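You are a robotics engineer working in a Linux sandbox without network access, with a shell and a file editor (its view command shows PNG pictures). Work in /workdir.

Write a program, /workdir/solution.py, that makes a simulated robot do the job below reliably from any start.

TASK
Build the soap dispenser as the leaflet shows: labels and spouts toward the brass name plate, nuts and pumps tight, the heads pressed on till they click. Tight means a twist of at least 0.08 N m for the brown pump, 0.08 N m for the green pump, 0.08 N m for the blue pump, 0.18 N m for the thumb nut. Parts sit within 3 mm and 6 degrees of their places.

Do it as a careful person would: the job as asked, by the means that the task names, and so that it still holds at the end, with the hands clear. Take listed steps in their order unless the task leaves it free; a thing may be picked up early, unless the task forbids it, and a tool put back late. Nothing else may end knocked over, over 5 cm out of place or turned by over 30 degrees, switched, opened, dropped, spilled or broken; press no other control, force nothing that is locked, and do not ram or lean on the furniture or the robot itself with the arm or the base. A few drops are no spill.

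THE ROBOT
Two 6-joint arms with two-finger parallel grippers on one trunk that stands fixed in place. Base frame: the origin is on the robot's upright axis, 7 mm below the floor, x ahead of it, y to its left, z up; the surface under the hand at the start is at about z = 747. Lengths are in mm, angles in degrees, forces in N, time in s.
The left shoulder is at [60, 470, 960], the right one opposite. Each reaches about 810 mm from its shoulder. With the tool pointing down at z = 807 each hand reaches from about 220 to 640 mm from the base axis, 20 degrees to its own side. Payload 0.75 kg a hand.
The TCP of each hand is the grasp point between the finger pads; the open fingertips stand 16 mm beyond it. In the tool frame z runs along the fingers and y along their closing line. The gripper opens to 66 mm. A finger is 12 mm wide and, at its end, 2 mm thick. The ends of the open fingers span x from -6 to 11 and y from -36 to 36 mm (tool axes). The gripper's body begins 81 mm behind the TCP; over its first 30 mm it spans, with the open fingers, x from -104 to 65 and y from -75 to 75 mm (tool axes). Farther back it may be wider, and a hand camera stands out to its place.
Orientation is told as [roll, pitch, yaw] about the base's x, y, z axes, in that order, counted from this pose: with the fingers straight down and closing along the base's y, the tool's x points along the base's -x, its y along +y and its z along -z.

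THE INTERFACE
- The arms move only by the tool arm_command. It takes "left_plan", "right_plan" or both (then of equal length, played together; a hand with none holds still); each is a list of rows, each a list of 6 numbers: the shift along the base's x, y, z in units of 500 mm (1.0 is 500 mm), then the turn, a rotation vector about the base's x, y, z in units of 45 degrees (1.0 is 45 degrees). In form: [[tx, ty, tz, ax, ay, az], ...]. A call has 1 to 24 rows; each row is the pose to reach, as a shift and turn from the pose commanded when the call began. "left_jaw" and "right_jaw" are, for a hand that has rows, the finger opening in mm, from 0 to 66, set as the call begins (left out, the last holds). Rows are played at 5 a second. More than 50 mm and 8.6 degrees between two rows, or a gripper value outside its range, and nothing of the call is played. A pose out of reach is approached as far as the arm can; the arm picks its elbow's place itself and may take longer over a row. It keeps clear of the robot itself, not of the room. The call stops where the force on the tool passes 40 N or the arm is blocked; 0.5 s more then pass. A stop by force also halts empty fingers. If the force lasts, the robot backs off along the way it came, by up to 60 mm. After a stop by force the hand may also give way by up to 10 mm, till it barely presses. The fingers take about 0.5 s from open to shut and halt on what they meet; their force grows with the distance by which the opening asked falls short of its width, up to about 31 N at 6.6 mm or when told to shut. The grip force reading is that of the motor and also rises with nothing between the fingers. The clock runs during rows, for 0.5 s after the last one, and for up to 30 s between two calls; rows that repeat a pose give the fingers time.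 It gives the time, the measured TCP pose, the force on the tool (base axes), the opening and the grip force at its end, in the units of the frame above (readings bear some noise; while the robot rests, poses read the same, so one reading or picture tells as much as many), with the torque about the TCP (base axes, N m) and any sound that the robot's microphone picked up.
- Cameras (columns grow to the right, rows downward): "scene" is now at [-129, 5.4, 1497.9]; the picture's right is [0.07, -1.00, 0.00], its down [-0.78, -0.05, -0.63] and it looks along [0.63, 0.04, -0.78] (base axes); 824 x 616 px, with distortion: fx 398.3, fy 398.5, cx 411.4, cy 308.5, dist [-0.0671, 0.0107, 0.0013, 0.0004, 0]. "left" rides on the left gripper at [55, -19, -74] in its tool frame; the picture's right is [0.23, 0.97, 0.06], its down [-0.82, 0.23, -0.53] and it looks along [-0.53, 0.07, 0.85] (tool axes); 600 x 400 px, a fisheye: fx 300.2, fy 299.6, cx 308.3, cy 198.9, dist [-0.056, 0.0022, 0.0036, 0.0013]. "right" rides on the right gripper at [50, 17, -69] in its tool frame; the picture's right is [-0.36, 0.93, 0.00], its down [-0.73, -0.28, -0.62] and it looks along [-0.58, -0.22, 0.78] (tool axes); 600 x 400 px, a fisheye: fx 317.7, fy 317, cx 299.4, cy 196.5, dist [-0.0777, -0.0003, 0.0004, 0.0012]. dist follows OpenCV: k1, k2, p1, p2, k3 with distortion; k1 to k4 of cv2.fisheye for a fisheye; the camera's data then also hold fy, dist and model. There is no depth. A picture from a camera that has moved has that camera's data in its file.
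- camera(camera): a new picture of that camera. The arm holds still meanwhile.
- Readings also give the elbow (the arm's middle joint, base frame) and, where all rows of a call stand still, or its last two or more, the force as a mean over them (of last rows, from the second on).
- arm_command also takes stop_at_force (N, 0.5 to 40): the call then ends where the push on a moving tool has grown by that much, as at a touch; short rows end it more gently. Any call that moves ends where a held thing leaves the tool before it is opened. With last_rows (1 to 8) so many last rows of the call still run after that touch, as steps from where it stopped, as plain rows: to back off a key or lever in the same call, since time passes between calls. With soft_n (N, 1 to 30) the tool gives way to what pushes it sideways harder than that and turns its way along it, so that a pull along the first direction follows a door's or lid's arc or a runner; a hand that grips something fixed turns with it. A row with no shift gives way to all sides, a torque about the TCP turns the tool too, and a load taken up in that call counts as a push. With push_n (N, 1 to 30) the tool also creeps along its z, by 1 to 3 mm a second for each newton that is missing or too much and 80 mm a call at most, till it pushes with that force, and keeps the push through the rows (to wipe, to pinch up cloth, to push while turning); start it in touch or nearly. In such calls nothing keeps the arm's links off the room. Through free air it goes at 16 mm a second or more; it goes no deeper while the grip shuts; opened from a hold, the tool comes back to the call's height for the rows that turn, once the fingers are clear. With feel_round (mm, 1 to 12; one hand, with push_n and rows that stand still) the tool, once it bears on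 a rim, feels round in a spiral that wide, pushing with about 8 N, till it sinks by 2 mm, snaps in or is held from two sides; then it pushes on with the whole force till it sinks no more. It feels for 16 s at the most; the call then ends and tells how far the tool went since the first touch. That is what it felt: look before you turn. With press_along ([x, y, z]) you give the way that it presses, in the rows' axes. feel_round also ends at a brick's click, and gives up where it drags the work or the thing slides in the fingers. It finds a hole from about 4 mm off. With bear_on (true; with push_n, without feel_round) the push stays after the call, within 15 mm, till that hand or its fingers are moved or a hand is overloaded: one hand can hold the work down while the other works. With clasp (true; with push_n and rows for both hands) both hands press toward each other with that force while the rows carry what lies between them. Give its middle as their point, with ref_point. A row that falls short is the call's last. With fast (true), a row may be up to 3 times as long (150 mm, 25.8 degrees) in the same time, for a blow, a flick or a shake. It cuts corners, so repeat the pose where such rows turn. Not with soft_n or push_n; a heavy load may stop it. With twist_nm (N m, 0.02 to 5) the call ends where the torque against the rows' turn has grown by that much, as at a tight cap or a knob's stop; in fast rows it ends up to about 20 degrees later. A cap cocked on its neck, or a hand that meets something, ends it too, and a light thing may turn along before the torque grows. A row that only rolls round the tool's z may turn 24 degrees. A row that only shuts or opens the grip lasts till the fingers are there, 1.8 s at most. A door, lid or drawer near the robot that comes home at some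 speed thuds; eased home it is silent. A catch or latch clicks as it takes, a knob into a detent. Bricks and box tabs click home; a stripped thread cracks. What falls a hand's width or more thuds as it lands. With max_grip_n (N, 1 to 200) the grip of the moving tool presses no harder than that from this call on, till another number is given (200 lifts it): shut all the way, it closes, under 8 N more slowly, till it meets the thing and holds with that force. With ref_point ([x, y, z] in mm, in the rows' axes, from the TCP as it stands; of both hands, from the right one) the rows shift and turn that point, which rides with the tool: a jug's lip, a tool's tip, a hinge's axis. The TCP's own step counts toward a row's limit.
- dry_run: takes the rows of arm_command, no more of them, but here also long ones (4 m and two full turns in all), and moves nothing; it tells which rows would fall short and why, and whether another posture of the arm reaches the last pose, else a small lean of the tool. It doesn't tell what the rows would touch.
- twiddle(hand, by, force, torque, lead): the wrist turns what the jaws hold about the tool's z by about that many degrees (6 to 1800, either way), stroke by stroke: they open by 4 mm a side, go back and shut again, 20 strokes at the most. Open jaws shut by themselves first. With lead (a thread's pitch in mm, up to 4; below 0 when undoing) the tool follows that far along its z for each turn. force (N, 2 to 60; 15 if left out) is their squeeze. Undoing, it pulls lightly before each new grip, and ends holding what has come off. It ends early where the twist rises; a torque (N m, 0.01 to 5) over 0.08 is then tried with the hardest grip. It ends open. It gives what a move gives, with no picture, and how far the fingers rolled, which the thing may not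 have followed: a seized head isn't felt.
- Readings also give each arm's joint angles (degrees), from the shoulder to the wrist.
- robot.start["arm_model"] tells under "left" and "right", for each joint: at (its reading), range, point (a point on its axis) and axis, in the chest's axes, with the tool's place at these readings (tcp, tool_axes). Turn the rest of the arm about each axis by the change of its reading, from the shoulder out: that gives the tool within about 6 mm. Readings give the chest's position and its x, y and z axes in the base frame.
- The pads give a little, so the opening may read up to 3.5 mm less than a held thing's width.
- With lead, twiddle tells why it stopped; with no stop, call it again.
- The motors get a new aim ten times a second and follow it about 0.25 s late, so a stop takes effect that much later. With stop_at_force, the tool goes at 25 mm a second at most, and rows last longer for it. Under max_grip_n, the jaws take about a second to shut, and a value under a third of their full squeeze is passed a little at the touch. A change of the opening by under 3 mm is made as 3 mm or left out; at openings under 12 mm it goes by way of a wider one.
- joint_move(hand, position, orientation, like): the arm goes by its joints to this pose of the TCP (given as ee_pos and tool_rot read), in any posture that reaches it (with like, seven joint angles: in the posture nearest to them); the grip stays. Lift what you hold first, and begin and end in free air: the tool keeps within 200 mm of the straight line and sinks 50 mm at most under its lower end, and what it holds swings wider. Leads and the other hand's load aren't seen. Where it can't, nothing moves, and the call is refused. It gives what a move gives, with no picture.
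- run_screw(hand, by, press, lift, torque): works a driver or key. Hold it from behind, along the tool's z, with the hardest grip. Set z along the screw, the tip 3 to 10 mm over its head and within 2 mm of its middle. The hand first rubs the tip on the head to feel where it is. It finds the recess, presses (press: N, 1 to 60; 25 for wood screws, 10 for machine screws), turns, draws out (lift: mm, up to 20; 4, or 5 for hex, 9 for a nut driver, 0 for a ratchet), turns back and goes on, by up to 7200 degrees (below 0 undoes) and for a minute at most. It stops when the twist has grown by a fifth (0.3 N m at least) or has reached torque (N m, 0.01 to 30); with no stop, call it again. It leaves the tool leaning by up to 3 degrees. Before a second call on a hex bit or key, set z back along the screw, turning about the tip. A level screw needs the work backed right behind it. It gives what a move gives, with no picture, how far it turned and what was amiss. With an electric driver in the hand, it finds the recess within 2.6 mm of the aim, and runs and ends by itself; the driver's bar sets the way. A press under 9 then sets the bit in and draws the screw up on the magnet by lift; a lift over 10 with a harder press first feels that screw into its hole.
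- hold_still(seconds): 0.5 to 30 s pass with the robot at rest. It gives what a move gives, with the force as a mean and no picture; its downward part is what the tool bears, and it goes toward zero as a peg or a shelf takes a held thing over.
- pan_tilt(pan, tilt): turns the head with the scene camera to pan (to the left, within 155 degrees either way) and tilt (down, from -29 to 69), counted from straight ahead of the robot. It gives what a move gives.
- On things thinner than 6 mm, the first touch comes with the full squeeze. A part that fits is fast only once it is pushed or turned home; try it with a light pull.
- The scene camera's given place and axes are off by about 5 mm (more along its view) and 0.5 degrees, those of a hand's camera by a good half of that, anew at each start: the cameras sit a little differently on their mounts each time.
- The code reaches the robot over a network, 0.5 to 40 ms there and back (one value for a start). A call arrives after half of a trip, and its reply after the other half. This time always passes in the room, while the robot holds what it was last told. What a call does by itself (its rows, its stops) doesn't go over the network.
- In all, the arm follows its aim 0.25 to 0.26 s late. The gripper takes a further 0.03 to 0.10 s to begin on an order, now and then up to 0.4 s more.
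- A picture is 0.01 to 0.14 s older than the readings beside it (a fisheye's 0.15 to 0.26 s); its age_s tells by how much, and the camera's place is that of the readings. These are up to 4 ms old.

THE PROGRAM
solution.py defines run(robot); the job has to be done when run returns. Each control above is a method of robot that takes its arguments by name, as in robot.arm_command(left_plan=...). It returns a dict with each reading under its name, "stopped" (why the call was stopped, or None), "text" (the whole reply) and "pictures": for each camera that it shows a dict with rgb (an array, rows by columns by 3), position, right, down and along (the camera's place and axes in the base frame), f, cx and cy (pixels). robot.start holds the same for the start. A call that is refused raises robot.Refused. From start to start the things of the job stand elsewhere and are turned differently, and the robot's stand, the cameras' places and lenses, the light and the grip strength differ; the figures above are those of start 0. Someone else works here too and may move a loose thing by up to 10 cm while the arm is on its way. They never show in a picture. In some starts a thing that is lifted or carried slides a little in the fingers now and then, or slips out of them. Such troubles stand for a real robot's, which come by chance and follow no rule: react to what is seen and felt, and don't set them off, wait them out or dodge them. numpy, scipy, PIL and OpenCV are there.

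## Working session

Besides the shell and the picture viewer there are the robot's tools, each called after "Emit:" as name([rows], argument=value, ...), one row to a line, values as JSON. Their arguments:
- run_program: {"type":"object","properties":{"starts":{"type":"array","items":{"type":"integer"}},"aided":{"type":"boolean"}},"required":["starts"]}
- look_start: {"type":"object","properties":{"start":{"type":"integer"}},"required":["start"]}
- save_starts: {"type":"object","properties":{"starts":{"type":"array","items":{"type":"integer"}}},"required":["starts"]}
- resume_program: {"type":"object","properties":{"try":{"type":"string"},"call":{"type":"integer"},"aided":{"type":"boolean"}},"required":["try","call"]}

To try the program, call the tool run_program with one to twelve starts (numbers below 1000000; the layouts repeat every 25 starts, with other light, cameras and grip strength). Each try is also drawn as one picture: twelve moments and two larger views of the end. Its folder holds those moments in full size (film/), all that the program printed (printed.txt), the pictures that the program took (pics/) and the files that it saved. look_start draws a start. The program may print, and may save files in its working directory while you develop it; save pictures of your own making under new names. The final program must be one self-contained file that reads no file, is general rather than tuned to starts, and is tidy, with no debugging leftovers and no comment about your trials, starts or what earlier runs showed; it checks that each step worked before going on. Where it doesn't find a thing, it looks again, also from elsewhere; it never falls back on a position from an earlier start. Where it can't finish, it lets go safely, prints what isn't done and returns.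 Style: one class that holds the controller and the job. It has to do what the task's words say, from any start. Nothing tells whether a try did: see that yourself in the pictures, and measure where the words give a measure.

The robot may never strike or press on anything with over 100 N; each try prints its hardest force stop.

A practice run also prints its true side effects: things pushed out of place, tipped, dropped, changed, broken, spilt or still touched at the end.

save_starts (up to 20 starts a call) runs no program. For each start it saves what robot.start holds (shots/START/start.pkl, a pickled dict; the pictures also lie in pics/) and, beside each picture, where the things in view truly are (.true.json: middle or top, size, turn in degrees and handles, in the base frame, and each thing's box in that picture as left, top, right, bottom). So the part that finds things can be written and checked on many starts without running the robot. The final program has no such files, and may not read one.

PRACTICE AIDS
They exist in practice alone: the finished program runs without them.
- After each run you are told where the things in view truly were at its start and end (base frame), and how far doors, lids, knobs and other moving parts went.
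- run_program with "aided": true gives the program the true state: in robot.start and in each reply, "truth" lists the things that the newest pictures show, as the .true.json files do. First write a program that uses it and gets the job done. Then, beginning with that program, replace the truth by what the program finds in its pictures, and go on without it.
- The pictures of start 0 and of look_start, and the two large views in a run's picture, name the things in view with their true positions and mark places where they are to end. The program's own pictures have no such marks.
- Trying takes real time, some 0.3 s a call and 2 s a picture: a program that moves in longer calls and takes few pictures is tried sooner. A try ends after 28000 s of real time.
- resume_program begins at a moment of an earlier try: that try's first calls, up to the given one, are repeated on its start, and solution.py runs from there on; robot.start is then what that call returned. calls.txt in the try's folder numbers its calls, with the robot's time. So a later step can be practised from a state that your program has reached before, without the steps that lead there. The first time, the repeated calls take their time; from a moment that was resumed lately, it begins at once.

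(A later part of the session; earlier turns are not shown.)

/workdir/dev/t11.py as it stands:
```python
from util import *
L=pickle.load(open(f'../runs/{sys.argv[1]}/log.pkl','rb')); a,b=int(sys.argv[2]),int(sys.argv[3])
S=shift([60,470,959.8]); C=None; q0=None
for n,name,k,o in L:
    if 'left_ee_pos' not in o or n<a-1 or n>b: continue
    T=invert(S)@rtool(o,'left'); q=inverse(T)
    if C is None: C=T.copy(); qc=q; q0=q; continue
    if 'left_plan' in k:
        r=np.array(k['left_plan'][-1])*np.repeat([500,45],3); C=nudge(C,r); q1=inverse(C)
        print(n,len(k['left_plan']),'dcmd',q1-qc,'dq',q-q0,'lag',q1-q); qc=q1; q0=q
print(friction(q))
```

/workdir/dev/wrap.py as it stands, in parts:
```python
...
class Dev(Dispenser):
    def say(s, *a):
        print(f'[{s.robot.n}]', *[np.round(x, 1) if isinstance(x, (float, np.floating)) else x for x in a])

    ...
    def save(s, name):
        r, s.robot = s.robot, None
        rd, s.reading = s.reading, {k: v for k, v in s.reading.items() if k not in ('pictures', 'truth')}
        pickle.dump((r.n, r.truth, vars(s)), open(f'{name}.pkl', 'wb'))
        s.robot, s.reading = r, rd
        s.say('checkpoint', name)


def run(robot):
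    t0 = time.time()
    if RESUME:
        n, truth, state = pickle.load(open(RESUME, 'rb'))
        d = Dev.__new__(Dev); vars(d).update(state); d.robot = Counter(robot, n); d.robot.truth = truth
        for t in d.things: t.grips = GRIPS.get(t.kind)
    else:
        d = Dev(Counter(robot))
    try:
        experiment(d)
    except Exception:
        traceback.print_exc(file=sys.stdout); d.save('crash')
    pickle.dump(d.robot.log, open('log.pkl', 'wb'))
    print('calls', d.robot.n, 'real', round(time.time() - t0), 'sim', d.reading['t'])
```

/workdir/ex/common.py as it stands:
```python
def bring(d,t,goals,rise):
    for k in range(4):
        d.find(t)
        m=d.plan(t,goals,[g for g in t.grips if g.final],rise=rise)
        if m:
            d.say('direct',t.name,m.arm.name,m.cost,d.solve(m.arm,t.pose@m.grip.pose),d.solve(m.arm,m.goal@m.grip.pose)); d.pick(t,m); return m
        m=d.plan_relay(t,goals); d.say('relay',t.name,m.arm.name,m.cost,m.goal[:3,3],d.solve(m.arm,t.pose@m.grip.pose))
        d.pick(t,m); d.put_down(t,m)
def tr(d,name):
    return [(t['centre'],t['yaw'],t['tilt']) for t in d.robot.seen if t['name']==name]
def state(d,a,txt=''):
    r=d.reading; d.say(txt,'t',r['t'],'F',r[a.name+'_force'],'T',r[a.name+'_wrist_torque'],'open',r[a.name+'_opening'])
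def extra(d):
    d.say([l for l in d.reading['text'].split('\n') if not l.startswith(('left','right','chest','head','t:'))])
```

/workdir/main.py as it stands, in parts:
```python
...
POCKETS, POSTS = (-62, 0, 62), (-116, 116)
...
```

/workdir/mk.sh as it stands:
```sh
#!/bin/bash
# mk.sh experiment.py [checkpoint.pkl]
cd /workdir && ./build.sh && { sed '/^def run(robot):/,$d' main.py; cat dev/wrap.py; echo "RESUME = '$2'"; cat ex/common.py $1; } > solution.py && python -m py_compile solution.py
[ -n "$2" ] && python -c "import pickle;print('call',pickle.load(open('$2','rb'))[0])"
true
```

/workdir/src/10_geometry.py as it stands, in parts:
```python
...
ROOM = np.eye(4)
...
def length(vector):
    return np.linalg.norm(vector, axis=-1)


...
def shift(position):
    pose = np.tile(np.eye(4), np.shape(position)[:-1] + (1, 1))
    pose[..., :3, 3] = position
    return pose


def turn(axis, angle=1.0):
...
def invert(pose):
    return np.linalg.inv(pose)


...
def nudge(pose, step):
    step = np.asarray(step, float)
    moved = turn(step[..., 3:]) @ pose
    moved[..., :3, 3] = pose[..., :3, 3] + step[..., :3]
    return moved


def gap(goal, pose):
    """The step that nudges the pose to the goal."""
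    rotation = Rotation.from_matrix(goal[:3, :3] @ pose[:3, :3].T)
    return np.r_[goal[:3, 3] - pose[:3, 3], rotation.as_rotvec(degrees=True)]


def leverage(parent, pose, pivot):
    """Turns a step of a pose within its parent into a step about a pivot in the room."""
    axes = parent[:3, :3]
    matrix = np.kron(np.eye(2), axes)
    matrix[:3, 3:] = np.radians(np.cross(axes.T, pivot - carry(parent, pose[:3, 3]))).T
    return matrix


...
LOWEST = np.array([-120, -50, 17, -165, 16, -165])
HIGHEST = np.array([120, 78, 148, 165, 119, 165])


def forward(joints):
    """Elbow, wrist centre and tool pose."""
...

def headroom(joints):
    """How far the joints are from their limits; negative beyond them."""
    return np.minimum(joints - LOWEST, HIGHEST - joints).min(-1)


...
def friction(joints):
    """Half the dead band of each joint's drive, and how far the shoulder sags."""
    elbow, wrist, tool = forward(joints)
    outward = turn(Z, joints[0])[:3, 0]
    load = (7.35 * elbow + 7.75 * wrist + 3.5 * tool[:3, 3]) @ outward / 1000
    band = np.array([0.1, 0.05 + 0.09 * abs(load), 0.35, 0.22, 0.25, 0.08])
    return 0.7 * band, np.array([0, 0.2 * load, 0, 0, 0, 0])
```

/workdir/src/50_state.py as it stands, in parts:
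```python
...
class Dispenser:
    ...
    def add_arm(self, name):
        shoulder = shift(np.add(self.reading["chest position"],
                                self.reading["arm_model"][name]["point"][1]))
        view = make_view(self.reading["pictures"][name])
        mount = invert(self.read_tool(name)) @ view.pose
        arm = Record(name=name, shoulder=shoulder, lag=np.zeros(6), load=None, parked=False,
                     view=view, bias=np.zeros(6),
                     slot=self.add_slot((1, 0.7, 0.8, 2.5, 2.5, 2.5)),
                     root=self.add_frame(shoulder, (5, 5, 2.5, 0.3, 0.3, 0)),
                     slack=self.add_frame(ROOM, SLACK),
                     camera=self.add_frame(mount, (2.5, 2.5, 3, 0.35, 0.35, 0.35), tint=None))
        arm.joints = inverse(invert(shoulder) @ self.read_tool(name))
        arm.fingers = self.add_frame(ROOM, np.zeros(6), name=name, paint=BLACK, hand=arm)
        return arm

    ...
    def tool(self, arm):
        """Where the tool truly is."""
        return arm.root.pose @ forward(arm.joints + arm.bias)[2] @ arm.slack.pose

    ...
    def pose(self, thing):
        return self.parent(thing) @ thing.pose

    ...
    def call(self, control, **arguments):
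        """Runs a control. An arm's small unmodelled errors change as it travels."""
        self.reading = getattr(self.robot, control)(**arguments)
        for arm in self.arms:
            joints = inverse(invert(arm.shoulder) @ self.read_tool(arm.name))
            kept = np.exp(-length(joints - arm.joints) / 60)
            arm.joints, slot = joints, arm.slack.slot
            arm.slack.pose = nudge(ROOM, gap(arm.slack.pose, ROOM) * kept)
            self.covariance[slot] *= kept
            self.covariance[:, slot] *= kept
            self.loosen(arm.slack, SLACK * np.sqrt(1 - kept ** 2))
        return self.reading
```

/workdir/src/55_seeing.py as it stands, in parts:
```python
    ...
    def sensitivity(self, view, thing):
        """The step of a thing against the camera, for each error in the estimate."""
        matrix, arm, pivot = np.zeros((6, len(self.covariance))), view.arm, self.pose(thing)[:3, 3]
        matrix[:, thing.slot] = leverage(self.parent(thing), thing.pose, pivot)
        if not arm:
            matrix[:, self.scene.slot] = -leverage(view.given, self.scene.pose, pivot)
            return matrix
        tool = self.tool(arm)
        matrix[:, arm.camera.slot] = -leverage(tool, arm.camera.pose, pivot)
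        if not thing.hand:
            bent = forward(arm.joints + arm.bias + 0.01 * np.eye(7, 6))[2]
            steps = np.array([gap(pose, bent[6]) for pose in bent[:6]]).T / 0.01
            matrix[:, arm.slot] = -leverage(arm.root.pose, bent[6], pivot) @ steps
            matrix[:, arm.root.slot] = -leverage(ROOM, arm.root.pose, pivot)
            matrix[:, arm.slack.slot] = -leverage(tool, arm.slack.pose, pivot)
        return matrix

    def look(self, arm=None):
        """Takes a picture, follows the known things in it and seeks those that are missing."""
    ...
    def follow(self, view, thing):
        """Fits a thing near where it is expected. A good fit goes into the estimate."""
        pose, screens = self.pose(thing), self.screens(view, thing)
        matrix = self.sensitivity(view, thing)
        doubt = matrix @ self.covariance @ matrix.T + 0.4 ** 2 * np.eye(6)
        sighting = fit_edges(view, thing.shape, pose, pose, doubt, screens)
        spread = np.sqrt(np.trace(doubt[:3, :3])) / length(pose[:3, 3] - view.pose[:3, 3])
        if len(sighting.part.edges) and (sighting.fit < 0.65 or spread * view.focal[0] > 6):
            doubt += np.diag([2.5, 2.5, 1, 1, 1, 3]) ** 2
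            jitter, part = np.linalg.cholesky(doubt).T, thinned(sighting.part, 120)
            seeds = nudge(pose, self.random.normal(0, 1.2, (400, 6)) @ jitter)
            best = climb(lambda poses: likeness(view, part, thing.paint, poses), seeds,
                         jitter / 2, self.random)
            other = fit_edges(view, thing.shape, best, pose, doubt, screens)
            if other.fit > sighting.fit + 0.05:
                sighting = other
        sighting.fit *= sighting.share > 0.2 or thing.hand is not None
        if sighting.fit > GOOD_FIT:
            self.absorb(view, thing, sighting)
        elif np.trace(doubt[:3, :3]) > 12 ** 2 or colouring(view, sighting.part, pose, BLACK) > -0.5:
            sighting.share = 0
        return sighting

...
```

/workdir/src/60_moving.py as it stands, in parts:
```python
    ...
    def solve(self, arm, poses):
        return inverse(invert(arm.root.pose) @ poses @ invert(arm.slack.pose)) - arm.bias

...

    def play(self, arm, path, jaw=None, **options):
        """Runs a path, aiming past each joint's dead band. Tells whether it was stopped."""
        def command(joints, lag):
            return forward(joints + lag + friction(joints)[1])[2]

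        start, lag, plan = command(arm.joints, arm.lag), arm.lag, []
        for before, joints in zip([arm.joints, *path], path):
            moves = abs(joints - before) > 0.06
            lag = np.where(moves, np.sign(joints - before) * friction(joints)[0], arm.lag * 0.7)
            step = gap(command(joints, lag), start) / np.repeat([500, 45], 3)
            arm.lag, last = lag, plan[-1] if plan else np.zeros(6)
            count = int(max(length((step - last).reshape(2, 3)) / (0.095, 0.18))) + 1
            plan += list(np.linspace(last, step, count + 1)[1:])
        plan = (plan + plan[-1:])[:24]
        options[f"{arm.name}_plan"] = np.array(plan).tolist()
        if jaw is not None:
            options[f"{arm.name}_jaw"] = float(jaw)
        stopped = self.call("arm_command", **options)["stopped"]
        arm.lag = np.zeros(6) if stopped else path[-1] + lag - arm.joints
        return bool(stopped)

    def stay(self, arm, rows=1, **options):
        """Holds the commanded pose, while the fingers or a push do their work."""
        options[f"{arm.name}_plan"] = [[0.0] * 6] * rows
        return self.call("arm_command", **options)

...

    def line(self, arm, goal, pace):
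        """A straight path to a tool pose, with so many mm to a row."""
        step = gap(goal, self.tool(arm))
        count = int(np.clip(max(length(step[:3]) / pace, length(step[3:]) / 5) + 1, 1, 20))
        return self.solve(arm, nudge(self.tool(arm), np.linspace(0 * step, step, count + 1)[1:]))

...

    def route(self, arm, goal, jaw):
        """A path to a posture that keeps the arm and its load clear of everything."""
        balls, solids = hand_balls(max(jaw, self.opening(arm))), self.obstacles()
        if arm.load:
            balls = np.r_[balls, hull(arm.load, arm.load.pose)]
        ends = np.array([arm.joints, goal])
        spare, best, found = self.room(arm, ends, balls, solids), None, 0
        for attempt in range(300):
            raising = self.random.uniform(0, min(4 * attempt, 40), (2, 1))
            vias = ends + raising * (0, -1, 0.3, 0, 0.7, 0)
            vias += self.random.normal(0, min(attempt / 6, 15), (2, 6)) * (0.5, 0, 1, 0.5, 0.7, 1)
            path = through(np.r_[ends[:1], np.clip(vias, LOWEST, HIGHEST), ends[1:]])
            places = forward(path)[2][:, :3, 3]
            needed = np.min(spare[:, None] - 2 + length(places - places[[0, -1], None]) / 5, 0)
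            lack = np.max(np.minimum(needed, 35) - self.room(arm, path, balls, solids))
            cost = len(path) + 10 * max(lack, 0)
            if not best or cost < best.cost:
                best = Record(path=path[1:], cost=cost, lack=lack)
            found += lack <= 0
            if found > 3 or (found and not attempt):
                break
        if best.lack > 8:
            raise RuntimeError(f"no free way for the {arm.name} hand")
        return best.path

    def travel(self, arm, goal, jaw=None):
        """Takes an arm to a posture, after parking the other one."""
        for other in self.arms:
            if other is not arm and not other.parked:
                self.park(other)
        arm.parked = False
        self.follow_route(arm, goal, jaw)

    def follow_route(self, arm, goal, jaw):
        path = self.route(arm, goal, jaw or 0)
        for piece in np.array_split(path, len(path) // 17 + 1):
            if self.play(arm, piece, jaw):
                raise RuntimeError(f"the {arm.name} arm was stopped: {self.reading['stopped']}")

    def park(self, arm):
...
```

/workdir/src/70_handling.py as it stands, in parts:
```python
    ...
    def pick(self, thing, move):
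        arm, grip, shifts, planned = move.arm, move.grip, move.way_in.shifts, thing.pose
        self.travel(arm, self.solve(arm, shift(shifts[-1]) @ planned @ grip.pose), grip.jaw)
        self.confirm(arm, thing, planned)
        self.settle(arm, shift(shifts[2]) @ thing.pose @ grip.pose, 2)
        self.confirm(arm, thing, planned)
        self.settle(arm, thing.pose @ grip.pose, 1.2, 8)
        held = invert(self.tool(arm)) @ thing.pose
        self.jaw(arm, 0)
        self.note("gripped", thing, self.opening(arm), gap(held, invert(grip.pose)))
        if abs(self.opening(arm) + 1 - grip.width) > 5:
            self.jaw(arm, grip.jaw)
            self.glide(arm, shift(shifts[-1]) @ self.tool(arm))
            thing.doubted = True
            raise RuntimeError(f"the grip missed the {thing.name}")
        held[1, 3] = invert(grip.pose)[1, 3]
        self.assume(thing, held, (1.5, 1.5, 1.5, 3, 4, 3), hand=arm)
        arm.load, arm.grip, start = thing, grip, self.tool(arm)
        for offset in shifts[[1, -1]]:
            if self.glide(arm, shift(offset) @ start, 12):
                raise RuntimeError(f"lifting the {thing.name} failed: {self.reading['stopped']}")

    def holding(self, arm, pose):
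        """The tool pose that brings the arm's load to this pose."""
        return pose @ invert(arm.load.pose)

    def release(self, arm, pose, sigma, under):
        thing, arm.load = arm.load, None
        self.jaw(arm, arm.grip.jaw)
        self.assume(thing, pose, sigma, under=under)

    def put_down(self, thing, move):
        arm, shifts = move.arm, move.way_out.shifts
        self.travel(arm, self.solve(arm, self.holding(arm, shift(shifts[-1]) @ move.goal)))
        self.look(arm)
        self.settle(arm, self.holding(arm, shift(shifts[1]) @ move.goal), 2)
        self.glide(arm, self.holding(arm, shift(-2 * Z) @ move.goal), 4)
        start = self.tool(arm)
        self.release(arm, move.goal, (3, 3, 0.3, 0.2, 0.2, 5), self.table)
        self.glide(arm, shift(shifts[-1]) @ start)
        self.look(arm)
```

```bash
cd /workdir; python - <<'E'
p='/workdir/src/10_geometry.py'; s=open(p).read()
s=s.replace('''def headroom(joints):''','''def jacobian(joints):
    """The tool's step for a degree of each joint."""
    poses = forward(joints + 0.01 * np.eye(7, 6))[2]
    return np.array([gap(pose, poses[6]) for pose in poses[:6]]).T / 0.01


def headroom(joints):''')
s=s.replace('''    band = np.array([0.1, 0.05 + 0.09 * abs(load), 0.35, 0.22, 0.25, 0.08])
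    return 0.7 * band, np''','''    band = np.array([0.1, 0.05 + 0.1 * abs(load), 0.2, 0.15, 0.15, 0.06])
    return band, np''')
s=s.replace("HIGHEST = np.array([120, 78, 148, 165, 119, 165])\n","HIGHEST = np.array([120, 78, 148, 165, 119, 165])\nGIVE = np.array([0.3, 0.2, 0.2, 1.5, 1, 3])  # degrees for a newton metre\n")
open(p,'w').write(s)
p='/workdir/src/55_seeing.py'; s=open(p).read()
a=s.index("            bent = forward("); b=s.index("            matrix[:, arm.root.slot]")
s=s[:a]+'''            joints = arm.joints + arm.bias
            lever = leverage(arm.root.pose, forward(joints)[2], pivot)
            matrix[:, arm.slot] = -lever @ jacobian(joints)
'''+s[b:]
open(p,'w').write(s)
p='/workdir/src/50_state.py'; s=open(p).read()
s=s.replace("view=view, bias","view=view, stiction=np.ones(6), bias")
s=s.replace("kept = np.exp(-length(joints - arm.joints) / 60)","kept = np.exp(-length(joints - arm.joints) / 60 - 0.03)")
open(p,'w').write(s)
p='/workdir/src/60_moving.py'; s=open(p).read()
a=s.index("    def play("); b=s.index("    def stay(")
s=s[:a]+'''    def band(self, arm, joints):
        return friction(joints)[0] * arm.stiction

    def play(self, arm, path, jaw=None, force=None, **options):
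        """Runs a path and tells whether it was stopped.

        The rows aim past each joint's dead band, and past its give under the force.
        """
        def command(joints, lag):
            return forward(joints + lag + friction(joints)[1])[2]

        start, lag, plan = command(arm.joints, arm.lag), arm.lag, [np.zeros(6)]
        for before, joints in zip([arm.joints, *path], path):
            band = self.band(arm, joints)
            moves = abs(joints - before) > 0.02
            lag = np.where(moves, np.sign(joints - before) * band, np.clip(lag, -band, band))
            if force is not None:
                lag = GIVE * np.degrees(force @ jacobian(joints)[:3]) / 1000
            step = gap(command(joints, lag), start) / np.repeat([500, 45], 3)
            count = int(max(length((step - plan[-1]).reshape(2, 3)) / (0.095, 0.18))) + 1
            plan += list(np.linspace(plan[-1], step, count + 1)[1:])
        options[f"{arm.name}_plan"] = np.array(plan[1:] + plan[-1:])[:24].tolist()
        if jaw is not None:
            options[f"{arm.name}_jaw"] = float(jaw)
        stopped = self.call("arm_command", **options)["stopped"]
        arm.lag = -friction(arm.joints)[1] if stopped else path[-1] + lag - arm.joints
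        return bool(stopped)

    def swing(self, arm, path, jaw=None):
        """Runs a path through free air. What the joints fall short shows their friction."""
        before = arm.lag / self.band(arm, arm.joints)
        if self.play(arm, path, jaw):
            raise RuntimeError(f"the {arm.name} arm was stopped: {self.reading['stopped']}")
        band, short = self.band(arm, arm.joints), path[-1] - arm.joints
        change = (arm.lag - short) / band - np.clip(before, -1, 1)
        if length(path[-1] - path[0]) < 15 and abs(before[1]) < 1.5:
            learnt = 0.5 * short * change / (change ** 2 + 1) / np.maximum(band, 0.5)
            arm.stiction = np.clip(arm.stiction * np.exp(np.clip(learnt, -0.2, 0.2)), 0.6, 2.2)
        arm.lag = np.clip(arm.lag, -band, band)

'''+s[b:]
a=s.index("    def line("); b=s.index("    def route(")
s=s[:a]+'''    def line(self, arm, goal, pace=20):
        """A straight path to a tool pose, with so many mm to a row."""
        step = gap(goal, self.tool(arm))
        count = int(np.clip(max(length(step[:3]) / pace, length(step[3:]) / 5) + 1, 1, 20))
        path = self.solve(arm, nudge(self.tool(arm), np.linspace(0 * step, step, count + 1)[1:]))
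        if headroom(path).min() < -8:
            raise RuntimeError(f"the {arm.name} hand can't reach its goal")
        return path

    def glide(self, arm, goal, pace=20):
        self.swing(arm, self.line(arm, goal, pace))

    def trim(self, arm, goal, tip=ROOM):
        """Corrects a small sideways miss of a point of the tool without the sticky shoulder."""
        joints, weights = arm.joints + arm.bias, np.array([1, 1, 0.2, 0.7, 0.7, 1.5])
        here = self.tool(arm) @ tip
        rates = leverage(arm.root.pose, forward(joints)[2], here[:3, 3]) @ jacobian(joints)
        rates = rates * weights[:, None] * (1, 0, 1, 1, 1, 1)
        step = np.linalg.solve(rates.T @ rates + 0.3 * np.eye(6),
                               rates.T @ (gap(goal @ tip, here) * weights))
        self.swing(arm, [arm.joints + step * (abs(step) > 0.02)])

    def settle(self, arm, goal, tolerance=1.0, pace=20):
        """Brings the tool to a pose in free air, creeping up on it against the friction."""
        for _ in range(6):
            miss = gap(goal, self.tool(arm))
            if abs(miss[2]) > 1 + tolerance or length(miss) > 5:
                self.glide(arm, goal, pace)
            elif max(length(miss[:2]), length(miss[3:])) > tolerance:
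                self.trim(arm, goal)
            else:
                break

'''+s[b:]
s=s.replace('''            if self.play(arm, piece, jaw):
                raise RuntimeError(f"the {arm.name} arm was stopped: {self.reading['stopped']}")
''','''            self.swing(arm, piece, jaw)
''')
open(p,'w').write(s)
p='/workdir/src/70_handling.py'; s=open(p).read()
s=s.replace('''            if self.glide(arm, shift(offset) @ start, 12):
                raise RuntimeError(f"lifting the {thing.name} failed: {self.reading['stopped']}")
''','''            self.glide(arm, shift(offset) @ start, 12)
''')
s=s.replace("self.glide(arm, self.holding(arm, shift(-2 * Z) @ move.goal), 4)","self.play(arm, self.line(arm, self.holding(arm, shift(-Z) @ move.goal), 3))")
open(p,'w').write(s)
p='/workdir/dev/wrap.py'; s=open(p).read()
s=s.replace("        for t in d.things: t.grips","        for a in d.arms: vars(a).setdefault('stiction',np.ones(6))\n        for t in d.things: t.grips")
open(p,'w').write(s)
E
cat >> ex/common.py <<'E'
def align(d,a,t,target,h,off=(0,0),tol=.4,tip=0):
    goal=lambda hh: d.holding(a,shift((*off,hh))@target())
    d.settle(a,goal(h+10),2); d.look(a)
    d.glide(a,goal(h+3),3)
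    for i in range(6):
        miss=gap(d.pose(t)@shift(Z*tip),shift((*off,h+3))@target()@shift(Z*tip))
        if i and length(miss[:2])<tol: break
        if miss[2]>2: d.glide(a,goal(h+3),3)
        else: d.trim(a,goal(h+3),t.pose@shift(Z*tip))
        d.look(a)
    d.say('aligned',i,gap(d.pose(t),target()),a.stiction)
def lower(d,a,t,target,h,off=(0,0),pace=2):
    d.play(a,d.line(a,d.holding(a,shift((*off,h))@target()),pace)); d.say('lowered to',h,gap(d.pose(t),target()),d.reading[a.name+'_force'])
    return gap(d.pose(t),target())[2]
E
cat > ex/e4.py <<'E'
def experiment(d):
    for t,x in list(zip(d.bottles,POCKETS))[::-1]:
        seat=shift((x,0,12)); target=lambda:d.base.pose@seat
        if not t.hand:
            m=bring(d,t,target()[None],135); a=m.arm
            d.travel(a,d.solve(a,d.holding(a,shift(m.way_out.shifts[-1])@target()))); d.look(a)
        a=t.hand
        for off in ([(1,0),(-1,0),(0,1),(0,-1),(2,0),(-2,0),(0,2),(0,-2)] if x>0 else [])+[(0,0)]*3:
            align(d,a,t,target,23.5,off)
            z=lower(d,a,t,target,18,off)
            if off==(0,0) and z<21: break
            d.glide(a,shift(Z*15)@d.tool(a),4)
        lower(d,a,t,target,0,pace=3)
        d.release(a,target(),(1,1,.3,.3,.3,1.5),d.base); t.seat=seat
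        d.settle(a,shift(Z*70)@d.tool(a),3); d.look(a); d.say(gap(d.pose(t),target()),tr(d,t.name),tr(d,'dispenser base'))
    d.save('bottles')
E
./mk.sh ex/e4.py /workdir/runs/014_start0/hover.pkl
cat > show.sh <<'E'
#!/bin/bash
# show.sh [pattern-to-drop] : last run's print without look lines
f=$(ls -dt /workdir/runs/*/ | head -1)printed.txt; echo $f; grep -vE "^\[[0-9]+\] (left|right|scene) |${1:-@@@}" $f
E
chmod +x show.sh
```

```text
call 73
```

Emit:
resume_program(try="014_start0", call=73, aided=true)

```text
start 0: the program ran to its end; ended at 367 s after 217 calls; force stops 0; side effects: none; picture: runs/017_start0/film.png
truly, at the start (base frame, mm): dispenser base middle [348.0, 108.0, 808.0], turned -5.0 degrees; brown bottle middle [417.0, 459.0, 808.0], turned 147.0 degrees; green bottle middle [421.0, 290.0, 808.0], turned -147.0 degrees; blue bottle middle [572.0, 447.0, 808.0], turned -36.0 degrees; lock bar middle [282.0, 335.0, 764.0], turned 100.0 degrees; brown pump middle [465.0, -198.0, 763.0], turned -68.0 degrees; brown pump head middle [305.0, -47.0, 757.0], turned -154.0 degrees; green pump middle [419.0, -451.0, 763.0], turned -59.0 degrees; green pump head middle [502.0, -112.0, 757.0], turned 89.0 degrees; blue pump middle [446.0, 5.0, 763.0], turned -32.0 degrees; blue pump head middle [374.0, -153.0, 757.0], turned -75.0 degrees; thumb nut middle [256.0, -210.0, 755.0], turned -4.0 degrees; thumb nut middle [597.0, -96.0, 755.0], turned -38.0 degrees; pump stand middle [560.0, -246.0, 802.0], turned -70.0 degrees; bar rest middle [284.0, 331.0, 754.0], turned -79.0 degrees; leaflet middle [654.0, 155.0, 879.0], turned -82.0 degrees
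truly, at the end (base frame, mm): dispenser base middle [348.0, 108.0, 808.0], turned -5.0 degrees; brown bottle middle [287.0, 114.0, 820.0], turned -5.0 degrees; green bottle middle [348.0, 109.0, 820.0], turned -5.0 degrees; blue bottle middle [410.0, 102.0, 820.0], turned -5.0 degrees; lock bar middle [282.0, 335.0, 764.0], turned 100.0 degrees; brown pump middle [465.0, -198.0, 763.0], turned -68.0 degrees; brown pump head middle [305.0, -47.0, 757.0], turned -154.0 degrees; green pump middle [419.0, -451.0, 763.0], turned -59.0 degrees; green pump head middle [502.0, -112.0, 757.0], turned 89.0 degrees; blue pump middle [446.0, 5.0, 763.0], turned -32.0 degrees; blue pump head middle [374.0, -153.0, 757.0], turned -75.0 degrees; thumb nut middle [256.0, -210.0, 755.0], turned -4.0 degrees; thumb nut middle [597.0, -96.0, 755.0], turned -38.0 degrees; bar rest middle [284.0, 331.0, 754.0], turned -79.0 degrees; leaflet middle [654.0, 155.0, 879.0], turned -82.0 degrees; pump stand middle [560.0, -246.0, 802.0], turned -70.0 degrees
to 0 [ 2.32  1.2   2.11 -0.03 -0.21 -0.25] [2.1, 0.0, 5.7]
[210] left base:76 gB:72 bB:66 rP:64 bP:64 gH:76 bH:79
[210] [ 0.92 -0.45  0.12 -0.01 -0.44 -1.26] [([410.0, 102.0, 820.0], -5.0, 0)] [([348.0, 108.0, 808.0], -5.0, 0)]
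[210] direct green bottle left 0.7 [-26.62  34.01  92.85  -0.16  54.95 118.78] [-50.49  40.49  78.55  -1.65  61.15 -48.09]
[212]   jump green bottle [48.75  0.95  1.74  1.19 -1.19 -0.74  1.62]
[212] left base:82 bar:84 gB:71 rH:13
[215] left base:83 bar:83 gB:64 rH:28
[218] gripped green bottle 46.9 [ 0.52  0.82 -0.43 -0.09  0.12  0.33]
[223] left base:79 bar:88 rB:76 gB:58 bP:64 rH:72 bH:76
[227] left base:78 bar:90 gB:58 bB:72 rH:75 bH:78
[230] left base:85 bar:90 gB:56 bB:71 rH:70 bH:79
[232] left base:84 bar:89 gB:57 bB:69 rH:72 bH:79
[234] left base:83 bar:90 gB:59 bB:73 rH:77 bH:77
[236] left base:84 bar:90 gB:57 bB:74 rH:71 bH:75
[238] left base:84 bar:91 gB:57 bB:74 rH:72 bH:77
[240] left base:83 bar:90 gB:57 bB:75 rH:77 bH:79
[240] aligned 5 [-1.31 -0.68 22.48  0.72  0.92 -0.05] [1.75 1.9  0.86 0.87 1.01 0.88]
[241] lowered to 18 [ 0.02 -1.29 19.64 -0.1   0.17  0.04] [5.5, -8.9, -0.6]
[242] lowered to 0 [-0.86 -1.3   1.36  0.01  0.2  -0.32] [-1.1, -1.2, 12.6]
[248] left lf:89 base:73 bar:91 rB:88 gB:63 bB:69 rH:78 bH:78
[248] [-0.86 -0.62  0.17 -0.36 -0.02 -0.28] [([348.0, 109.0, 820.0], -5.0, 0)] [([348.0, 108.0, 808.0], -5.0, 0)]
[248] direct brown bottle left 0.7 [-4.8  32.96 95.94  4.82 62.7  22.17] [-62.03  30.56  96.84  12.69  47.21 110.97]
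[250] left lf:82 base:86 bar:90 rB:70
[253] left bar:89 rB:63
[260] gripped brown bottle 46.9 [-0.16 -0.63 -0.06  0.15  0.18 -0.02]
[265] left bar:91 rB:44 gB:69 rP:66 bP:61 rH:78 bH:72 1N:87
[269] left bar:90 rB:50 gB:62 bP:64 rH:78 1N:88
[272] left bar:92 rB:50 gB:59 bP:64 rH:76 1N:84
[274] left bar:91 rB:45 gB:57 bP:63 rH:78 1N:86
[276] left bar:91 rB:47 gB:59 bP:59 rH:78 1N:89
[278] left bar:90 rB:50 gB:60 bP:60 rH:76 1N:88
[280] left bar:91 rB:44 gB:57 bP:63 rH:76 1N:89
[282] left bar:91 rB:50 gB:56 bP:62 rH:77 1N:88
[282] aligned 5 [-1.07  0.39 24.77  0.32  0.09 -0.17] [2.18 1.91 0.76 0.93 0.99 0.88]
[283] lowered to 18 [-0.23 -0.43 17.39  0.59  0.   -0.14] [-1.1, -0.5, 1.8]
[284] lowered to 0 [ 0.75 -0.64  3.23  0.35 -0.14 -0.03] [-2.7, -0.7, 15.0]
[290] left base:68 bar:84 rB:67 gB:67 bP:56 rH:76 bH:71 1N:87
[290] [ 0.24  0.91 -0.12  0.2   0.05 -0.44] [([287.0, 114.0, 820.0], -5.0, 0)] [([348.0, 108.0, 808.0], -5.0, 0)]
[290] checkpoint bottles
calls 290 real 285 sim 367.1
```

```bash
cd /workdir; ./show.sh | head -40
```

```text
/workdir/runs/017_start0/printed.txt
[87] aligned 5 [ 1.07 -0.28 26.07  0.24  0.16  0.15] [1.21 1.22 0.95 1.06 0.83 1.07]
[88] lowered to 18 [ 2.04  0.41 18.21  0.33 -0.03 -0.06] [0.9, -1.3, 4.5]
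[104] aligned 5 [-0.31  0.23 27.71 -0.02 -0.17  0.05] [1.36 1.29 0.93 0.94 0.74 1.05]
[105] lowered to 18 [ 2.58 -3.39 25.35 -1.02 -0.82 -0.07] [0.3, -0.9, 15.8]
[115] aligned 3 [-0.34  1.17 25.44  0.34  0.37  0.01] [1.45 1.42 1.01 0.97 0.81 0.98]
[116] lowered to 18 [ 1.7   1.47 17.32  0.13 -0.01  0.03] [1.0, 0.2, 3.2]
[129] aligned 5 [ 0.1  -1.37 25.81  0.26  0.   -0.14] [1.56 1.32 0.88 0.94 0.66 1.14]
[130] lowered to 18 [ 1.41 -2.43 25.67  0.06 -0.29 -0.18] [-1.1, 0.4, 13.4]
[144] aligned 5 [ 2.09  0.33 25.33  0.28  0.47  0.09] [1.65 1.43 1.   1.11 0.64 1.3 ]
[145] lowered to 18 [ 4.97 -0.1  24.36  0.23 -0.62  0.06] [1.4, 0.4, 15.3]
[164] aligned 5 [-1.5  -1.2  25.83 -0.36 -0.29  0.19] [1.56 1.6  0.88 1.23 0.6  1.12]
[165] lowered to 18 [-0.3  -1.99 25.6  -0.56 -0.57 -0.06] [-3.6, 3.6, 8.5]
[181] aligned 5 [-0.5   1.5  25.56  0.04  0.29  0.1 ] [1.59 1.61 0.88 1.42 0.61 1.21]
[182] lowered to 18 [ 2.84  1.03 20.26 -0.07 -0.19  0.05] [1.4, -0.9, 3.6]
[190] aligned 2 [ 0.07 -1.67 25.91  0.14 -0.08 -0.03] [1.62 1.61 0.76 1.04 0.64 1.24]
[191] lowered to 18 [ 4.36 -4.87 25.55 -0.56 -0.84 -0.2 ] [-0.3, -0.9, 12.9]
[203] aligned 4 [ 0.18 -0.23 25.2   0.57  0.11 -0.23] [1.66 1.67 0.61 1.07 0.68 1.16]
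[204] lowered to 18 [ 2.67  1.09 19.12  0.09  0.04 -0.06] [1.6, -1.6, 3.3]
[205] lowered to 0 [ 2.32  1.2   2.11 -0.03 -0.21 -0.25] [2.1, 0.0, 5.7]
[210] [ 0.92 -0.45  0.12 -0.01 -0.44 -1.26] [([410.0, 102.0, 820.0], -5.0, 0)] [([348.0, 108.0, 808.0], -5.0, 0)]
[210] direct green bottle left 0.7 [-26.62  34.01  92.85  -0.16  54.95 118.78] [-50.49  40.49  78.55  -1.65  61.15 -48.09]
[212]   jump green bottle [48.75  0.95  1.74  1.19 -1.19 -0.74  1.62]
[218] gripped green bottle 46.9 [ 0.52  0.82 -0.43 -0.09  0.12  0.33]
[240] aligned 5 [-1.31 -0.68 22.48  0.72  0.92 -0.05] [1.75 1.9  0.86 0.87 1.01 0.88]
[241] lowered to 18 [ 0.02 -1.29 19.64 -0.1   0.17  0.04] [5.5, -8.9, -0.6]
[242] lowered to 0 [-0.86 -1.3   1.36  0.01  0.2  -0.32] [-1.1, -1.2, 12.6]
[248] [-0.86 -0.62  0.17 -0.36 -0.02 -0.28] [([348.0, 109.0, 820.0], -5.0, 0)] [([348.0, 108.0, 808.0], -5.0, 0)]
[248] direct brown bottle left 0.7 [-4.8  32.96 95.94  4.82 62.7  22.17] [-62.03  30.56  96.84  12.69  47.21 110.97]
[260] gripped brown bottle 46.9 [-0.16 -0.63 -0.06  0.15  0.18 -0.02]
[282] aligned 5 [-1.07  0.39 24.77  0.32  0.09 -0.17] [2.18 1.91 0.76 0.93 0.99 0.88]
[283] lowered to 18 [-0.23 -0.43 17.39  0.59  0.   -0.14] [-1.1, -0.5, 1.8]
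[284] lowered to 0 [ 0.75 -0.64  3.23  0.35 -0.14 -0.03] [-2.7, -0.7, 15.0]
[290] [ 0.24  0.91 -0.12  0.2   0.05 -0.44] [([287.0, 114.0, 820.0], -5.0, 0)] [([348.0, 108.0, 808.0], -5.0, 0)]
[290] checkpoint bottles
calls 290 real 285 sim 367.1
```

```bash
cd /workdir/dev; python t11.py 017_start0 224 242; python t11.py 017_start0 76 105
```

```text
225 2 dcmd [ 0.42 -2.22  0.73 -0.44 -1.19  0.32] dq [ 0.2  -0.36  1.03 -0.37 -2.12 -0.05] lag [ 0.22 -1.86 -0.31 -0.07  0.93  0.36]
226 2 dcmd [ 0.23 -1.3  -0.41 -0.1   0.96  0.39] dq [ 0.53 -1.08  0.17 -0.42  0.61  0.77] lag [-0.07 -2.09 -0.89  0.25  1.27 -0.01]
228 3 dcmd [-0.58  2.81  1.03  0.76 -1.39 -0.9 ] dq [-0.4   0.41  0.63  0.65 -0.8  -1.14] lag [-0.24  0.31 -0.49  0.35  0.69  0.23]
229 2 dcmd [-0.13  0.03 -0.4   0.09 -0.18  0.2 ] dq [-0.12  0.07 -0.03  0.07  0.04 -0.05] lag [-0.25  0.27 -0.86  0.37  0.47  0.48]
231 2 dcmd [ 0.    0.03 -0.44 -0.36 -0.2   0.3 ] dq [-0.02  0.05 -0.07  0.03 -0.26  0.17] lag [-0.23  0.25 -1.23 -0.02  0.52  0.62]
233 2 dcmd [ 0.38  0.03 -0.36 -0.2  -0.01  0.24] dq [ 0.01  0.26 -0.4  -0.06 -0.07  0.23] lag [ 0.14  0.02 -1.19 -0.16  0.59  0.62]
235 2 dcmd [ 0.08  0.02 -0.3  -0.22  0.33  0.17] dq [ 0.01  0.72  0.02 -0.41 -0.54  0.7 ] lag [ 0.21 -0.69 -1.52  0.03  1.46  0.09]
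237 2 dcmd [ 0.23  0.05 -0.81 -0.31  1.15 -0.16] dq [ 0.25  0.04 -0.56 -0.56  0.84  0.16] lag [ 0.19 -0.68 -1.77  0.28  1.77 -0.23]
239 2 dcmd [ 0.14  0.03 -0.53  0.13  0.73 -0.04] dq [ 0.03  0.04 -0.46 -0.01  0.71  0.01] lag [ 0.3  -0.68 -1.84  0.42  1.8  -0.29]
241 4 dcmd [ 0.02 -1.99  2.19  0.27 -2.77 -0.11] dq [ 0.05 -0.51  1.47  0.05 -2.1  -0.03] lag [ 0.27 -2.16 -1.12  0.65  1.13 -0.37]
242 8 dcmd [-0.01  3.91  1.71 -0.01 -2.92  0.04] dq [-0.09  1.62  1.12  0.02 -2.66  0.29] lag [ 0.35  0.12 -0.53  0.62  0.87 -0.63]
(array([0.1 , 0.72, 0.2 , 0.15, 0.15, 0.06]), array([0.  , 1.33, 0.  , 0.  , 0.  , 0.  ]))
76 4 dcmd [ 0.25  0.8  -0.33  0.29  0.32 -0.03] dq [ 0.41  0.68  0.    0.03  0.11 -0.11] lag [-0.16  0.12 -0.33  0.26  0.21  0.07]
78 2 dcmd [-0.2   0.   -0.1  -0.36  0.18  0.09] dq [-0.01  0.01 -0.01  0.02  0.02 -0.11] lag [-0.35  0.11 -0.41 -0.12  0.37  0.28]
80 2 dcmd [-0.15  0.   -0.11 -0.08  0.21  0.12] dq [-0.02  0.2  -0.39 -0.49  0.81  0.55] lag [-0.48 -0.08 -0.14  0.29 -0.23 -0.15]
82 2 dcmd [-0.03  0.03 -0.54  0.04 -0.05 -0.08] dq [-0.07 -0.03 -0.36 -0.01  0.07 -0.31] lag [-0.43 -0.02 -0.32  0.34 -0.35  0.08]
84 2 dcmd [ 0.21 -0.02  0.36  0.09  0.    0.12] dq [-0.04  0.01  0.1   0.04 -0.4   0.04] lag [-0.18 -0.05 -0.07  0.39  0.05  0.16]
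86 2 dcmd [ 0.06 -0.02  0.16  0.09  0.3   0.12] dq [ 0.05  0.03 -0.02  0.1   0.42 -0.01] lag [-0.17 -0.09  0.11  0.38 -0.07  0.29]
88 6 dcmd [ 0.05  0.52  1.21  0.12 -1.92 -0.27] dq [ 0.04  0.62  0.61  0.33 -1.29 -0.09] lag [-0.17 -0.18  0.7   0.17 -0.7   0.11]
89 5 dcmd [-0.01 -2.54 -2.26 -0.36  3.05  0.64] dq [ 0.01 -0.98 -1.38 -0.41  2.6   0.51] lag [-0.19 -1.74 -0.18  0.22 -0.25  0.24]
90 2 dcmd [-0.43 -0.02  0.21 -0.25  0.54 -0.2 ] dq [-0.12 -0.3  -0.08 -0.16  0.39 -0.09] lag [-0.5  -1.46  0.11  0.14 -0.09  0.14]
92 5 dcmd [-0.09 -0.03  1.9   0.42 -2.32 -0.47] dq [-0.13  0.    1.78  0.43 -2.1  -0.36] lag [-0.46 -1.5   0.22  0.13 -0.31  0.04]
93 2 dcmd [-0.   -0.    0.04 -0.19 -0.1  -0.15] dq [-0.08 -0.02  0.05 -0.04 -0.09 -0.16] lag [-0.38 -1.48  0.21 -0.02 -0.32  0.05]
95 2 dcmd [ 0.2   0.02 -0.36 -0.11 -0.18 -0.07] dq [-0.   -0.02  0.03 -0.32 -0.36 -0.13] lag [-0.17 -1.44 -0.17  0.19 -0.14  0.11]
97 2 dcmd [ 0.15 -0.02  0.38  0.18  0.    0.22] dq [ 0.   -0.    0.05 -0.03  0.08  0.11] lag [-0.03 -1.46  0.16  0.4  -0.22  0.22]
99 2 dcmd [ 0.17  0.02 -0.35  0.15 -0.19  0.14] dq [ 0.23 -0.01  0.02  0.28 -0.02  0.18] lag [-0.09 -1.43 -0.21  0.28 -0.39  0.19]
101 2 dcmd [-0.27  0.   -0.04 -0.27 -0.06 -0.14] dq [ 0.02 -0.04 -0.16 -0.08  0.13 -0.01] lag [-0.38 -1.39 -0.08  0.09 -0.58  0.06]
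103 2 dcmd [-0.07 -0.02  0.33 -0.09 -0.14 -0.  ] dq [-0.04  0.04 -0.07  0.    0.04 -0.04] lag [-0.41 -1.44  0.32 -0.   -0.75  0.1 ]
105 6 dcmd [-0.01  2.16  0.82  0.   -1.36 -0.2 ] dq [ 0.09  0.02  0.62 -0.02 -1.85 -0.05] lag [-0.51  0.7   0.52  0.02 -0.26 -0.05]
(array([0.1 , 0.74, 0.2 , 0.15, 0.15, 0.06]), array([0.  , 1.37, 0.  , 0.  , 0.  , 0.  ]))
```

```bash
cd /workdir; python - <<'E'
p='/workdir/src/55_seeing.py'; s=open(p).read()
s=s.replace("        sighting.fit *= sighting.share > 0.2 or thing.hand is not None\n","        sighting.fit *= sighting.share > 0.2 or length(gap(sighting.pose, pose)) < 4\n")
open(p,'w').write(s)
p='/workdir/src/10_geometry.py'; s=open(p).read()
s=s.replace("band = np.array([0.1, 0.05 + 0.1 * abs(load), 0.2, 0.15, 0.15, 0.06])","band = np.array([0.14, 0.05 + 0.11 * abs(load), 0.22, 0.15, 0.15, 0.06])")
open(p,'w').write(s)
E
cat >> ex/common.py <<'E'
def feed(d,a,t,target,entry,off=(0,0),tip=0,tol=.8):
    goal=lambda hh: d.holding(a,shift((*off,entry+hh))@target())
    miss=lambda: gap(d.pose(t)@shift(Z*tip),shift((*off,entry))@target()@shift(Z*tip))
    d.settle(a,goal(20),3); M=[]
    for i in range(9):
        d.look(a); m=miss(); M.append(m[:3])
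        if m[2]<5.5 and length(m[:2])<tol: break
        if m[2]<4: d.trim(a,goal(m[2]),t.pose@shift(Z*tip))
        else: d.glide(a,goal(max(m[2]*.55,2.5)),3)
    d.say('fed',*[m.round(1) for m in M],miss()[3:],a.stiction)
def hover(d,t,goals,rise):
    m=bring(d,t,goals,rise); a=m.arm
    d.travel(a,d.solve(a,d.holding(a,shift(m.way_out.shifts[-1])@m.goal))); d.look(a)
    seat=invert(d.base.pose)@m.goal
    return a,seat
def leave(d,a,t,seat,name,pose=None):
    d.release(a,d.base.pose@seat if pose is None else pose,(1,1,1,1,1,1.5),d.base); t.seat=seat
    d.glide(a,shift(Z*30)@d.tool(a),6); d.settle(a,shift(Z*30)@d.tool(a),3); d.look(a); d.say('left at',gap(d.pose(t),d.base.pose@seat),tr(d,name),tr(d,'dispenser base'))
E
cat > ex/e5.py <<'E'
def experiment(d):
    t=d.bar
    a,seat=hover(d,t,d.base.pose@shift(Z*107.5)@turn(Z,np.array([0,180.])),50); target=lambda:d.base.pose@seat
    d.save('bar_hover')
    for k in range(4):
        feed(d,a,t,target,26.5)
        z=lower(d,a,t,target,18); d.look(a)
        d.say('then',gap(d.pose(t),target()))
        if z<23:
            z=lower(d,a,t,target,8); d.look(a); d.say('then',gap(d.pose(t),target()),tr(d,'lock bar'))
            if z<12: break
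        d.glide(a,shift(Z*25)@d.tool(a),4)
    lower(d,a,t,target,0)
    leave(d,a,t,seat,'lock bar'); d.save('bar')
    t=d.nuts[0]
    a,seat=hover(d,t,d.base.pose@shift((-116,0,113.5))@turn(Z,np.arange(0,360,30.)),50); target=lambda:d.base.pose@seat
    d.save('nut_hover')
    feed(d,a,t,target,8.5)
    lower(d,a,t,target,4); d.look(a); d.say('then',gap(d.pose(t),target()),tr(d,'thumb nut'))
    d.save('nut_on')
E
./mk.sh ex/e5.py /workdir/runs/017_start0/bottles.pkl
```

```text
call 290
```

Emit:
resume_program(try="017_start0", call=290, aided=true)

```text
start 0: the program ran to its end; ended at 502 s after 104 calls; force stops 0; side effects: ds nut0 is still touched; picture: runs/018_start0/film.png
truly, at the start (base frame, mm): dispenser base middle [348.0, 108.0, 808.0], turned -5.0 degrees; brown bottle middle [417.0, 459.0, 808.0], turned 147.0 degrees; green bottle middle [421.0, 290.0, 808.0], turned -147.0 degrees; blue bottle middle [572.0, 447.0, 808.0], turned -36.0 degrees; lock bar middle [282.0, 335.0, 764.0], turned 100.0 degrees; brown pump middle [465.0, -198.0, 763.0], turned -68.0 degrees; brown pump head middle [305.0, -47.0, 757.0], turned -154.0 degrees; green pump middle [419.0, -451.0, 763.0], turned -59.0 degrees; green pump head middle [502.0, -112.0, 757.0], turned 89.0 degrees; blue pump middle [446.0, 5.0, 763.0], turned -32.0 degrees; blue pump head middle [374.0, -153.0, 757.0], turned -75.0 degrees; thumb nut middle [256.0, -210.0, 755.0], turned -4.0 degrees; thumb nut middle [597.0, -96.0, 755.0], turned -38.0 degrees; pump stand middle [560.0, -246.0, 802.0], turned -70.0 degrees; bar rest middle [284.0, 331.0, 754.0], turned -79.0 degrees; leaflet middle [654.0, 155.0, 879.0], turned -82.0 degrees
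truly, at the end (base frame, mm): dispenser base middle [349.0, 109.0, 808.0], turned -5.0 degrees; brown bottle middle [287.0, 114.0, 820.0], turned -5.0 degrees; green bottle middle [348.0, 109.0, 820.0], turned -5.0 degrees; blue bottle middle [410.0, 103.0, 820.0], turned -5.0 degrees; lock bar middle [349.0, 109.0, 857.0], turned 175.0 degrees; brown pump middle [465.0, -198.0, 763.0], turned -68.0 degrees; brown pump head middle [305.0, -47.0, 757.0], turned -154.0 degrees; green pump middle [419.0, -451.0, 763.0], turned -59.0 degrees; green pump head middle [502.0, -112.0, 757.0], turned 89.0 degrees; blue pump middle [446.0, 5.0, 763.0], turned -32.0 degrees; blue pump head middle [374.0, -153.0, 757.0], turned -75.0 degrees; thumb nut middle [233.0, 118.0, 874.0], turned -71.0 degrees; thumb nut middle [597.0, -96.0, 755.0], turned -38.0 degrees; bar rest middle [284.0, 331.0, 754.0], turned -79.0 degrees; leaflet middle [654.0, 155.0, 879.0], turned -82.0 degrees
gB:69 bB:83 rP:82 rH:75 bH:73
[317] then [-1.43 -0.98 14.1   0.26 -0.17 -0.1 ]
[318] lowered to 8 [-1.11  1.02  4.37  0.79  0.21 -0.02] [0.5, -1.2, 2.3]
[319] left base:82 st:53 bar:77 rB:73 gB:69 bB:79 rP:80 rH:77 bH:75
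[319] then [-0.69  0.96  4.04  0.83  0.19 -0.09] [([347.0, 109.0, 861.0], 175.0, 1)]
[320] lowered to 0 [-0.46  0.48 -0.04  0.23  0.02  0.  ] [2.3, -3.4, 8.3]
[324] left lf:89 base:79 bar:83 rB:77 gB:75 bB:85 bP:60 rH:74 bH:76
[324] left at [-0.68  0.34 -0.2   0.26  0.1   0.18] [([347.0, 109.0, 857.0], 175.0, 0)] [([348.0, 108.0, 808.0], -5.0, 0)]
[324] checkpoint bar
[324] relay first nut right 2.3 [245.    15.   743.61] [ 48.31  40.43 101.2    7.29  55.63  11.68]
[328]   jump brown head [53.27 -1.99  8.7  -1.27 -0.69 -0.39  0.73]
[328] right rH:67
[331] right gP:71 bH:80 1N:62
[333] gripped first nut 25.0 [-1.05  0.24  1.38 -0.25  0.16  0.28]
[337]   jump brown head [37.96  2.66 -8.56  2.33  1.01 -0.8  -1.19]
[337] right base:70 rP:49 rH:75 bH:77 1N:67
[345] right base:76 rH:75 bH:5 1N:85
[345] relay first nut left 1.9 [365.   255.   743.53] [-64.68  64.09  52.91  -7.2   77.38 -23.25]
[350] left base:69 rB:62 rH:76 1N:69
[355] left base:78 rH:77 1N:70
[360] gripped first nut 24.5 [ 0.4   0.11 -1.07 -0.04 -0.29 -0.57]
[364] left lf:76 base:77 bar:51 rB:73 gB:79 1N:68
[370] left lf:91 base:72 rB:66 gB:82 1N:79
[370] direct first nut left 1.2 [-34.43  37.73 104.28  -1.49  38.36  -1.83] [-62.87  26.01  95.27  -1.39  59.05  14.38]
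[372] left lf:82 base:75 rB:78 1N:67
[376] left lf:82 base:80 1N:71
[378] gripped first nut 25.2 [ 0.64 -0.64  0.13 -0.16  0.18  0.26]
[382] left lf:90 base:73 st:22 bar:87 rB:86 gB:86 rP:53 gP:74 rH:81 bH:75 1N:85
[382] checkpoint nut_hover
[386] left base:70 st:14 bar:87 rB:85 gB:87 bB:6 rP:22 gP:73 rH:79 bH:81 1N:80
[388] left base:64 bar:87 rB:88 rP:35 gP:66 rH:79 bH:78 1N:79
[390] left base:69 st:44 bar:88 rB:89 rP:50 gP:71 rH:79 bH:81 1N:83
[392] left base:66 st:37 bar:89 rB:88 rP:56 gP:69 rH:81 bH:77 1N:80
[392] fed [-0.6 -0.4 21.4] [-1.9  2.1 11. ] [-1.1  0.6  4.6] [-0.  -0.1  2.5] [-0.15  0.03 -0.19] [1.62 1.48 0.6  0.86 0.7  0.79]
[393] lowered to 4 [-0.28 -0.71  6.97 -0.25  0.01 -0.01] [-0.7, 1.3, 12.5]
[394]   jump lock bar [22.81  1.49  0.09 -0.16  0.1   0.07 -0.47]
[394] left base:69 st:27 bar:50 rB:86 rP:57 gP:69 rH:81 bH:79 1N:71
[394] then [-0.49 -1.05  6.7   0.16 -0.4  -0.57] [([233.0, 118.0, 874.0], -71.0, 0), ([597.0, -96.0, 755.0], -38.0, 0)]
[394] checkpoint nut_on
calls 394 real 124 sim 501.6
```

```bash
cd /workdir; ./show.sh | head -40
```

```text
/workdir/runs/018_start0/printed.txt
[290] direct lock bar left 1.2 [-30.4  23.6 129.   -1.2  27.8  47.2] [-50.7  38.7  77.   -1.4  64.8 -48.3]
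[301] gripped lock bar 39.4 [0.23 0.01 0.08 0.29 0.21 0.05]
[306] checkpoint bar_hover
[315] fed [ 1.9  1.2 21.5] [0.8 1.2 5.2] [-1.3  1.6  0.9] [-0.4 -0.  -0.2] [-0.06 -0.09 -0.14] [1.85 1.51 0.6  1.   0.61 0.79]
[316] lowered to 18 [-1.44 -0.87 14.75  0.33 -0.2  -0.08] [3.2, -2.9, 4.5]
[317] then [-1.43 -0.98 14.1   0.26 -0.17 -0.1 ]
[318] lowered to 8 [-1.11  1.02  4.37  0.79  0.21 -0.02] [0.5, -1.2, 2.3]
[319] then [-0.69  0.96  4.04  0.83  0.19 -0.09] [([347.0, 109.0, 861.0], 175.0, 1)]
[320] lowered to 0 [-0.46  0.48 -0.04  0.23  0.02  0.  ] [2.3, -3.4, 8.3]
[324] checkpoint bar
[324] relay first nut right 2.3 [245.    15.   743.61] [ 48.31  40.43 101.2    7.29  55.63  11.68]
[328]   jump brown head [53.27 -1.99  8.7  -1.27 -0.69 -0.39  0.73]
[333] gripped first nut 25.0 [-1.05  0.24  1.38 -0.25  0.16  0.28]
[337]   jump brown head [37.96  2.66 -8.56  2.33  1.01 -0.8  -1.19]
[345] relay first nut left 1.9 [365.   255.   743.53] [-64.68  64.09  52.91  -7.2   77.38 -23.25]
[360] gripped first nut 24.5 [ 0.4   0.11 -1.07 -0.04 -0.29 -0.57]
[370] direct first nut left 1.2 [-34.43  37.73 104.28  -1.49  38.36  -1.83] [-62.87  26.01  95.27  -1.39  59.05  14.38]
[378] gripped first nut 25.2 [ 0.64 -0.64  0.13 -0.16  0.18  0.26]
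[382] checkpoint nut_hover
[392] fed [-0.6 -0.4 21.4] [-1.9  2.1 11. ] [-1.1  0.6  4.6] [-0.  -0.1  2.5] [-0.15  0.03 -0.19] [1.62 1.48 0.6  0.86 0.7  0.79]
[393] lowered to 4 [-0.28 -0.71  6.97 -0.25  0.01 -0.01] [-0.7, 1.3, 12.5]
[394]   jump lock bar [22.81  1.49  0.09 -0.16  0.1   0.07 -0.47]
[394] then [-0.49 -1.05  6.7   0.16 -0.4  -0.57] [([233.0, 118.0, 874.0], -71.0, 0), ([597.0, -96.0, 755.0], -38.0, 0)]
[394] checkpoint nut_on
calls 394 real 124 sim 501.6
```

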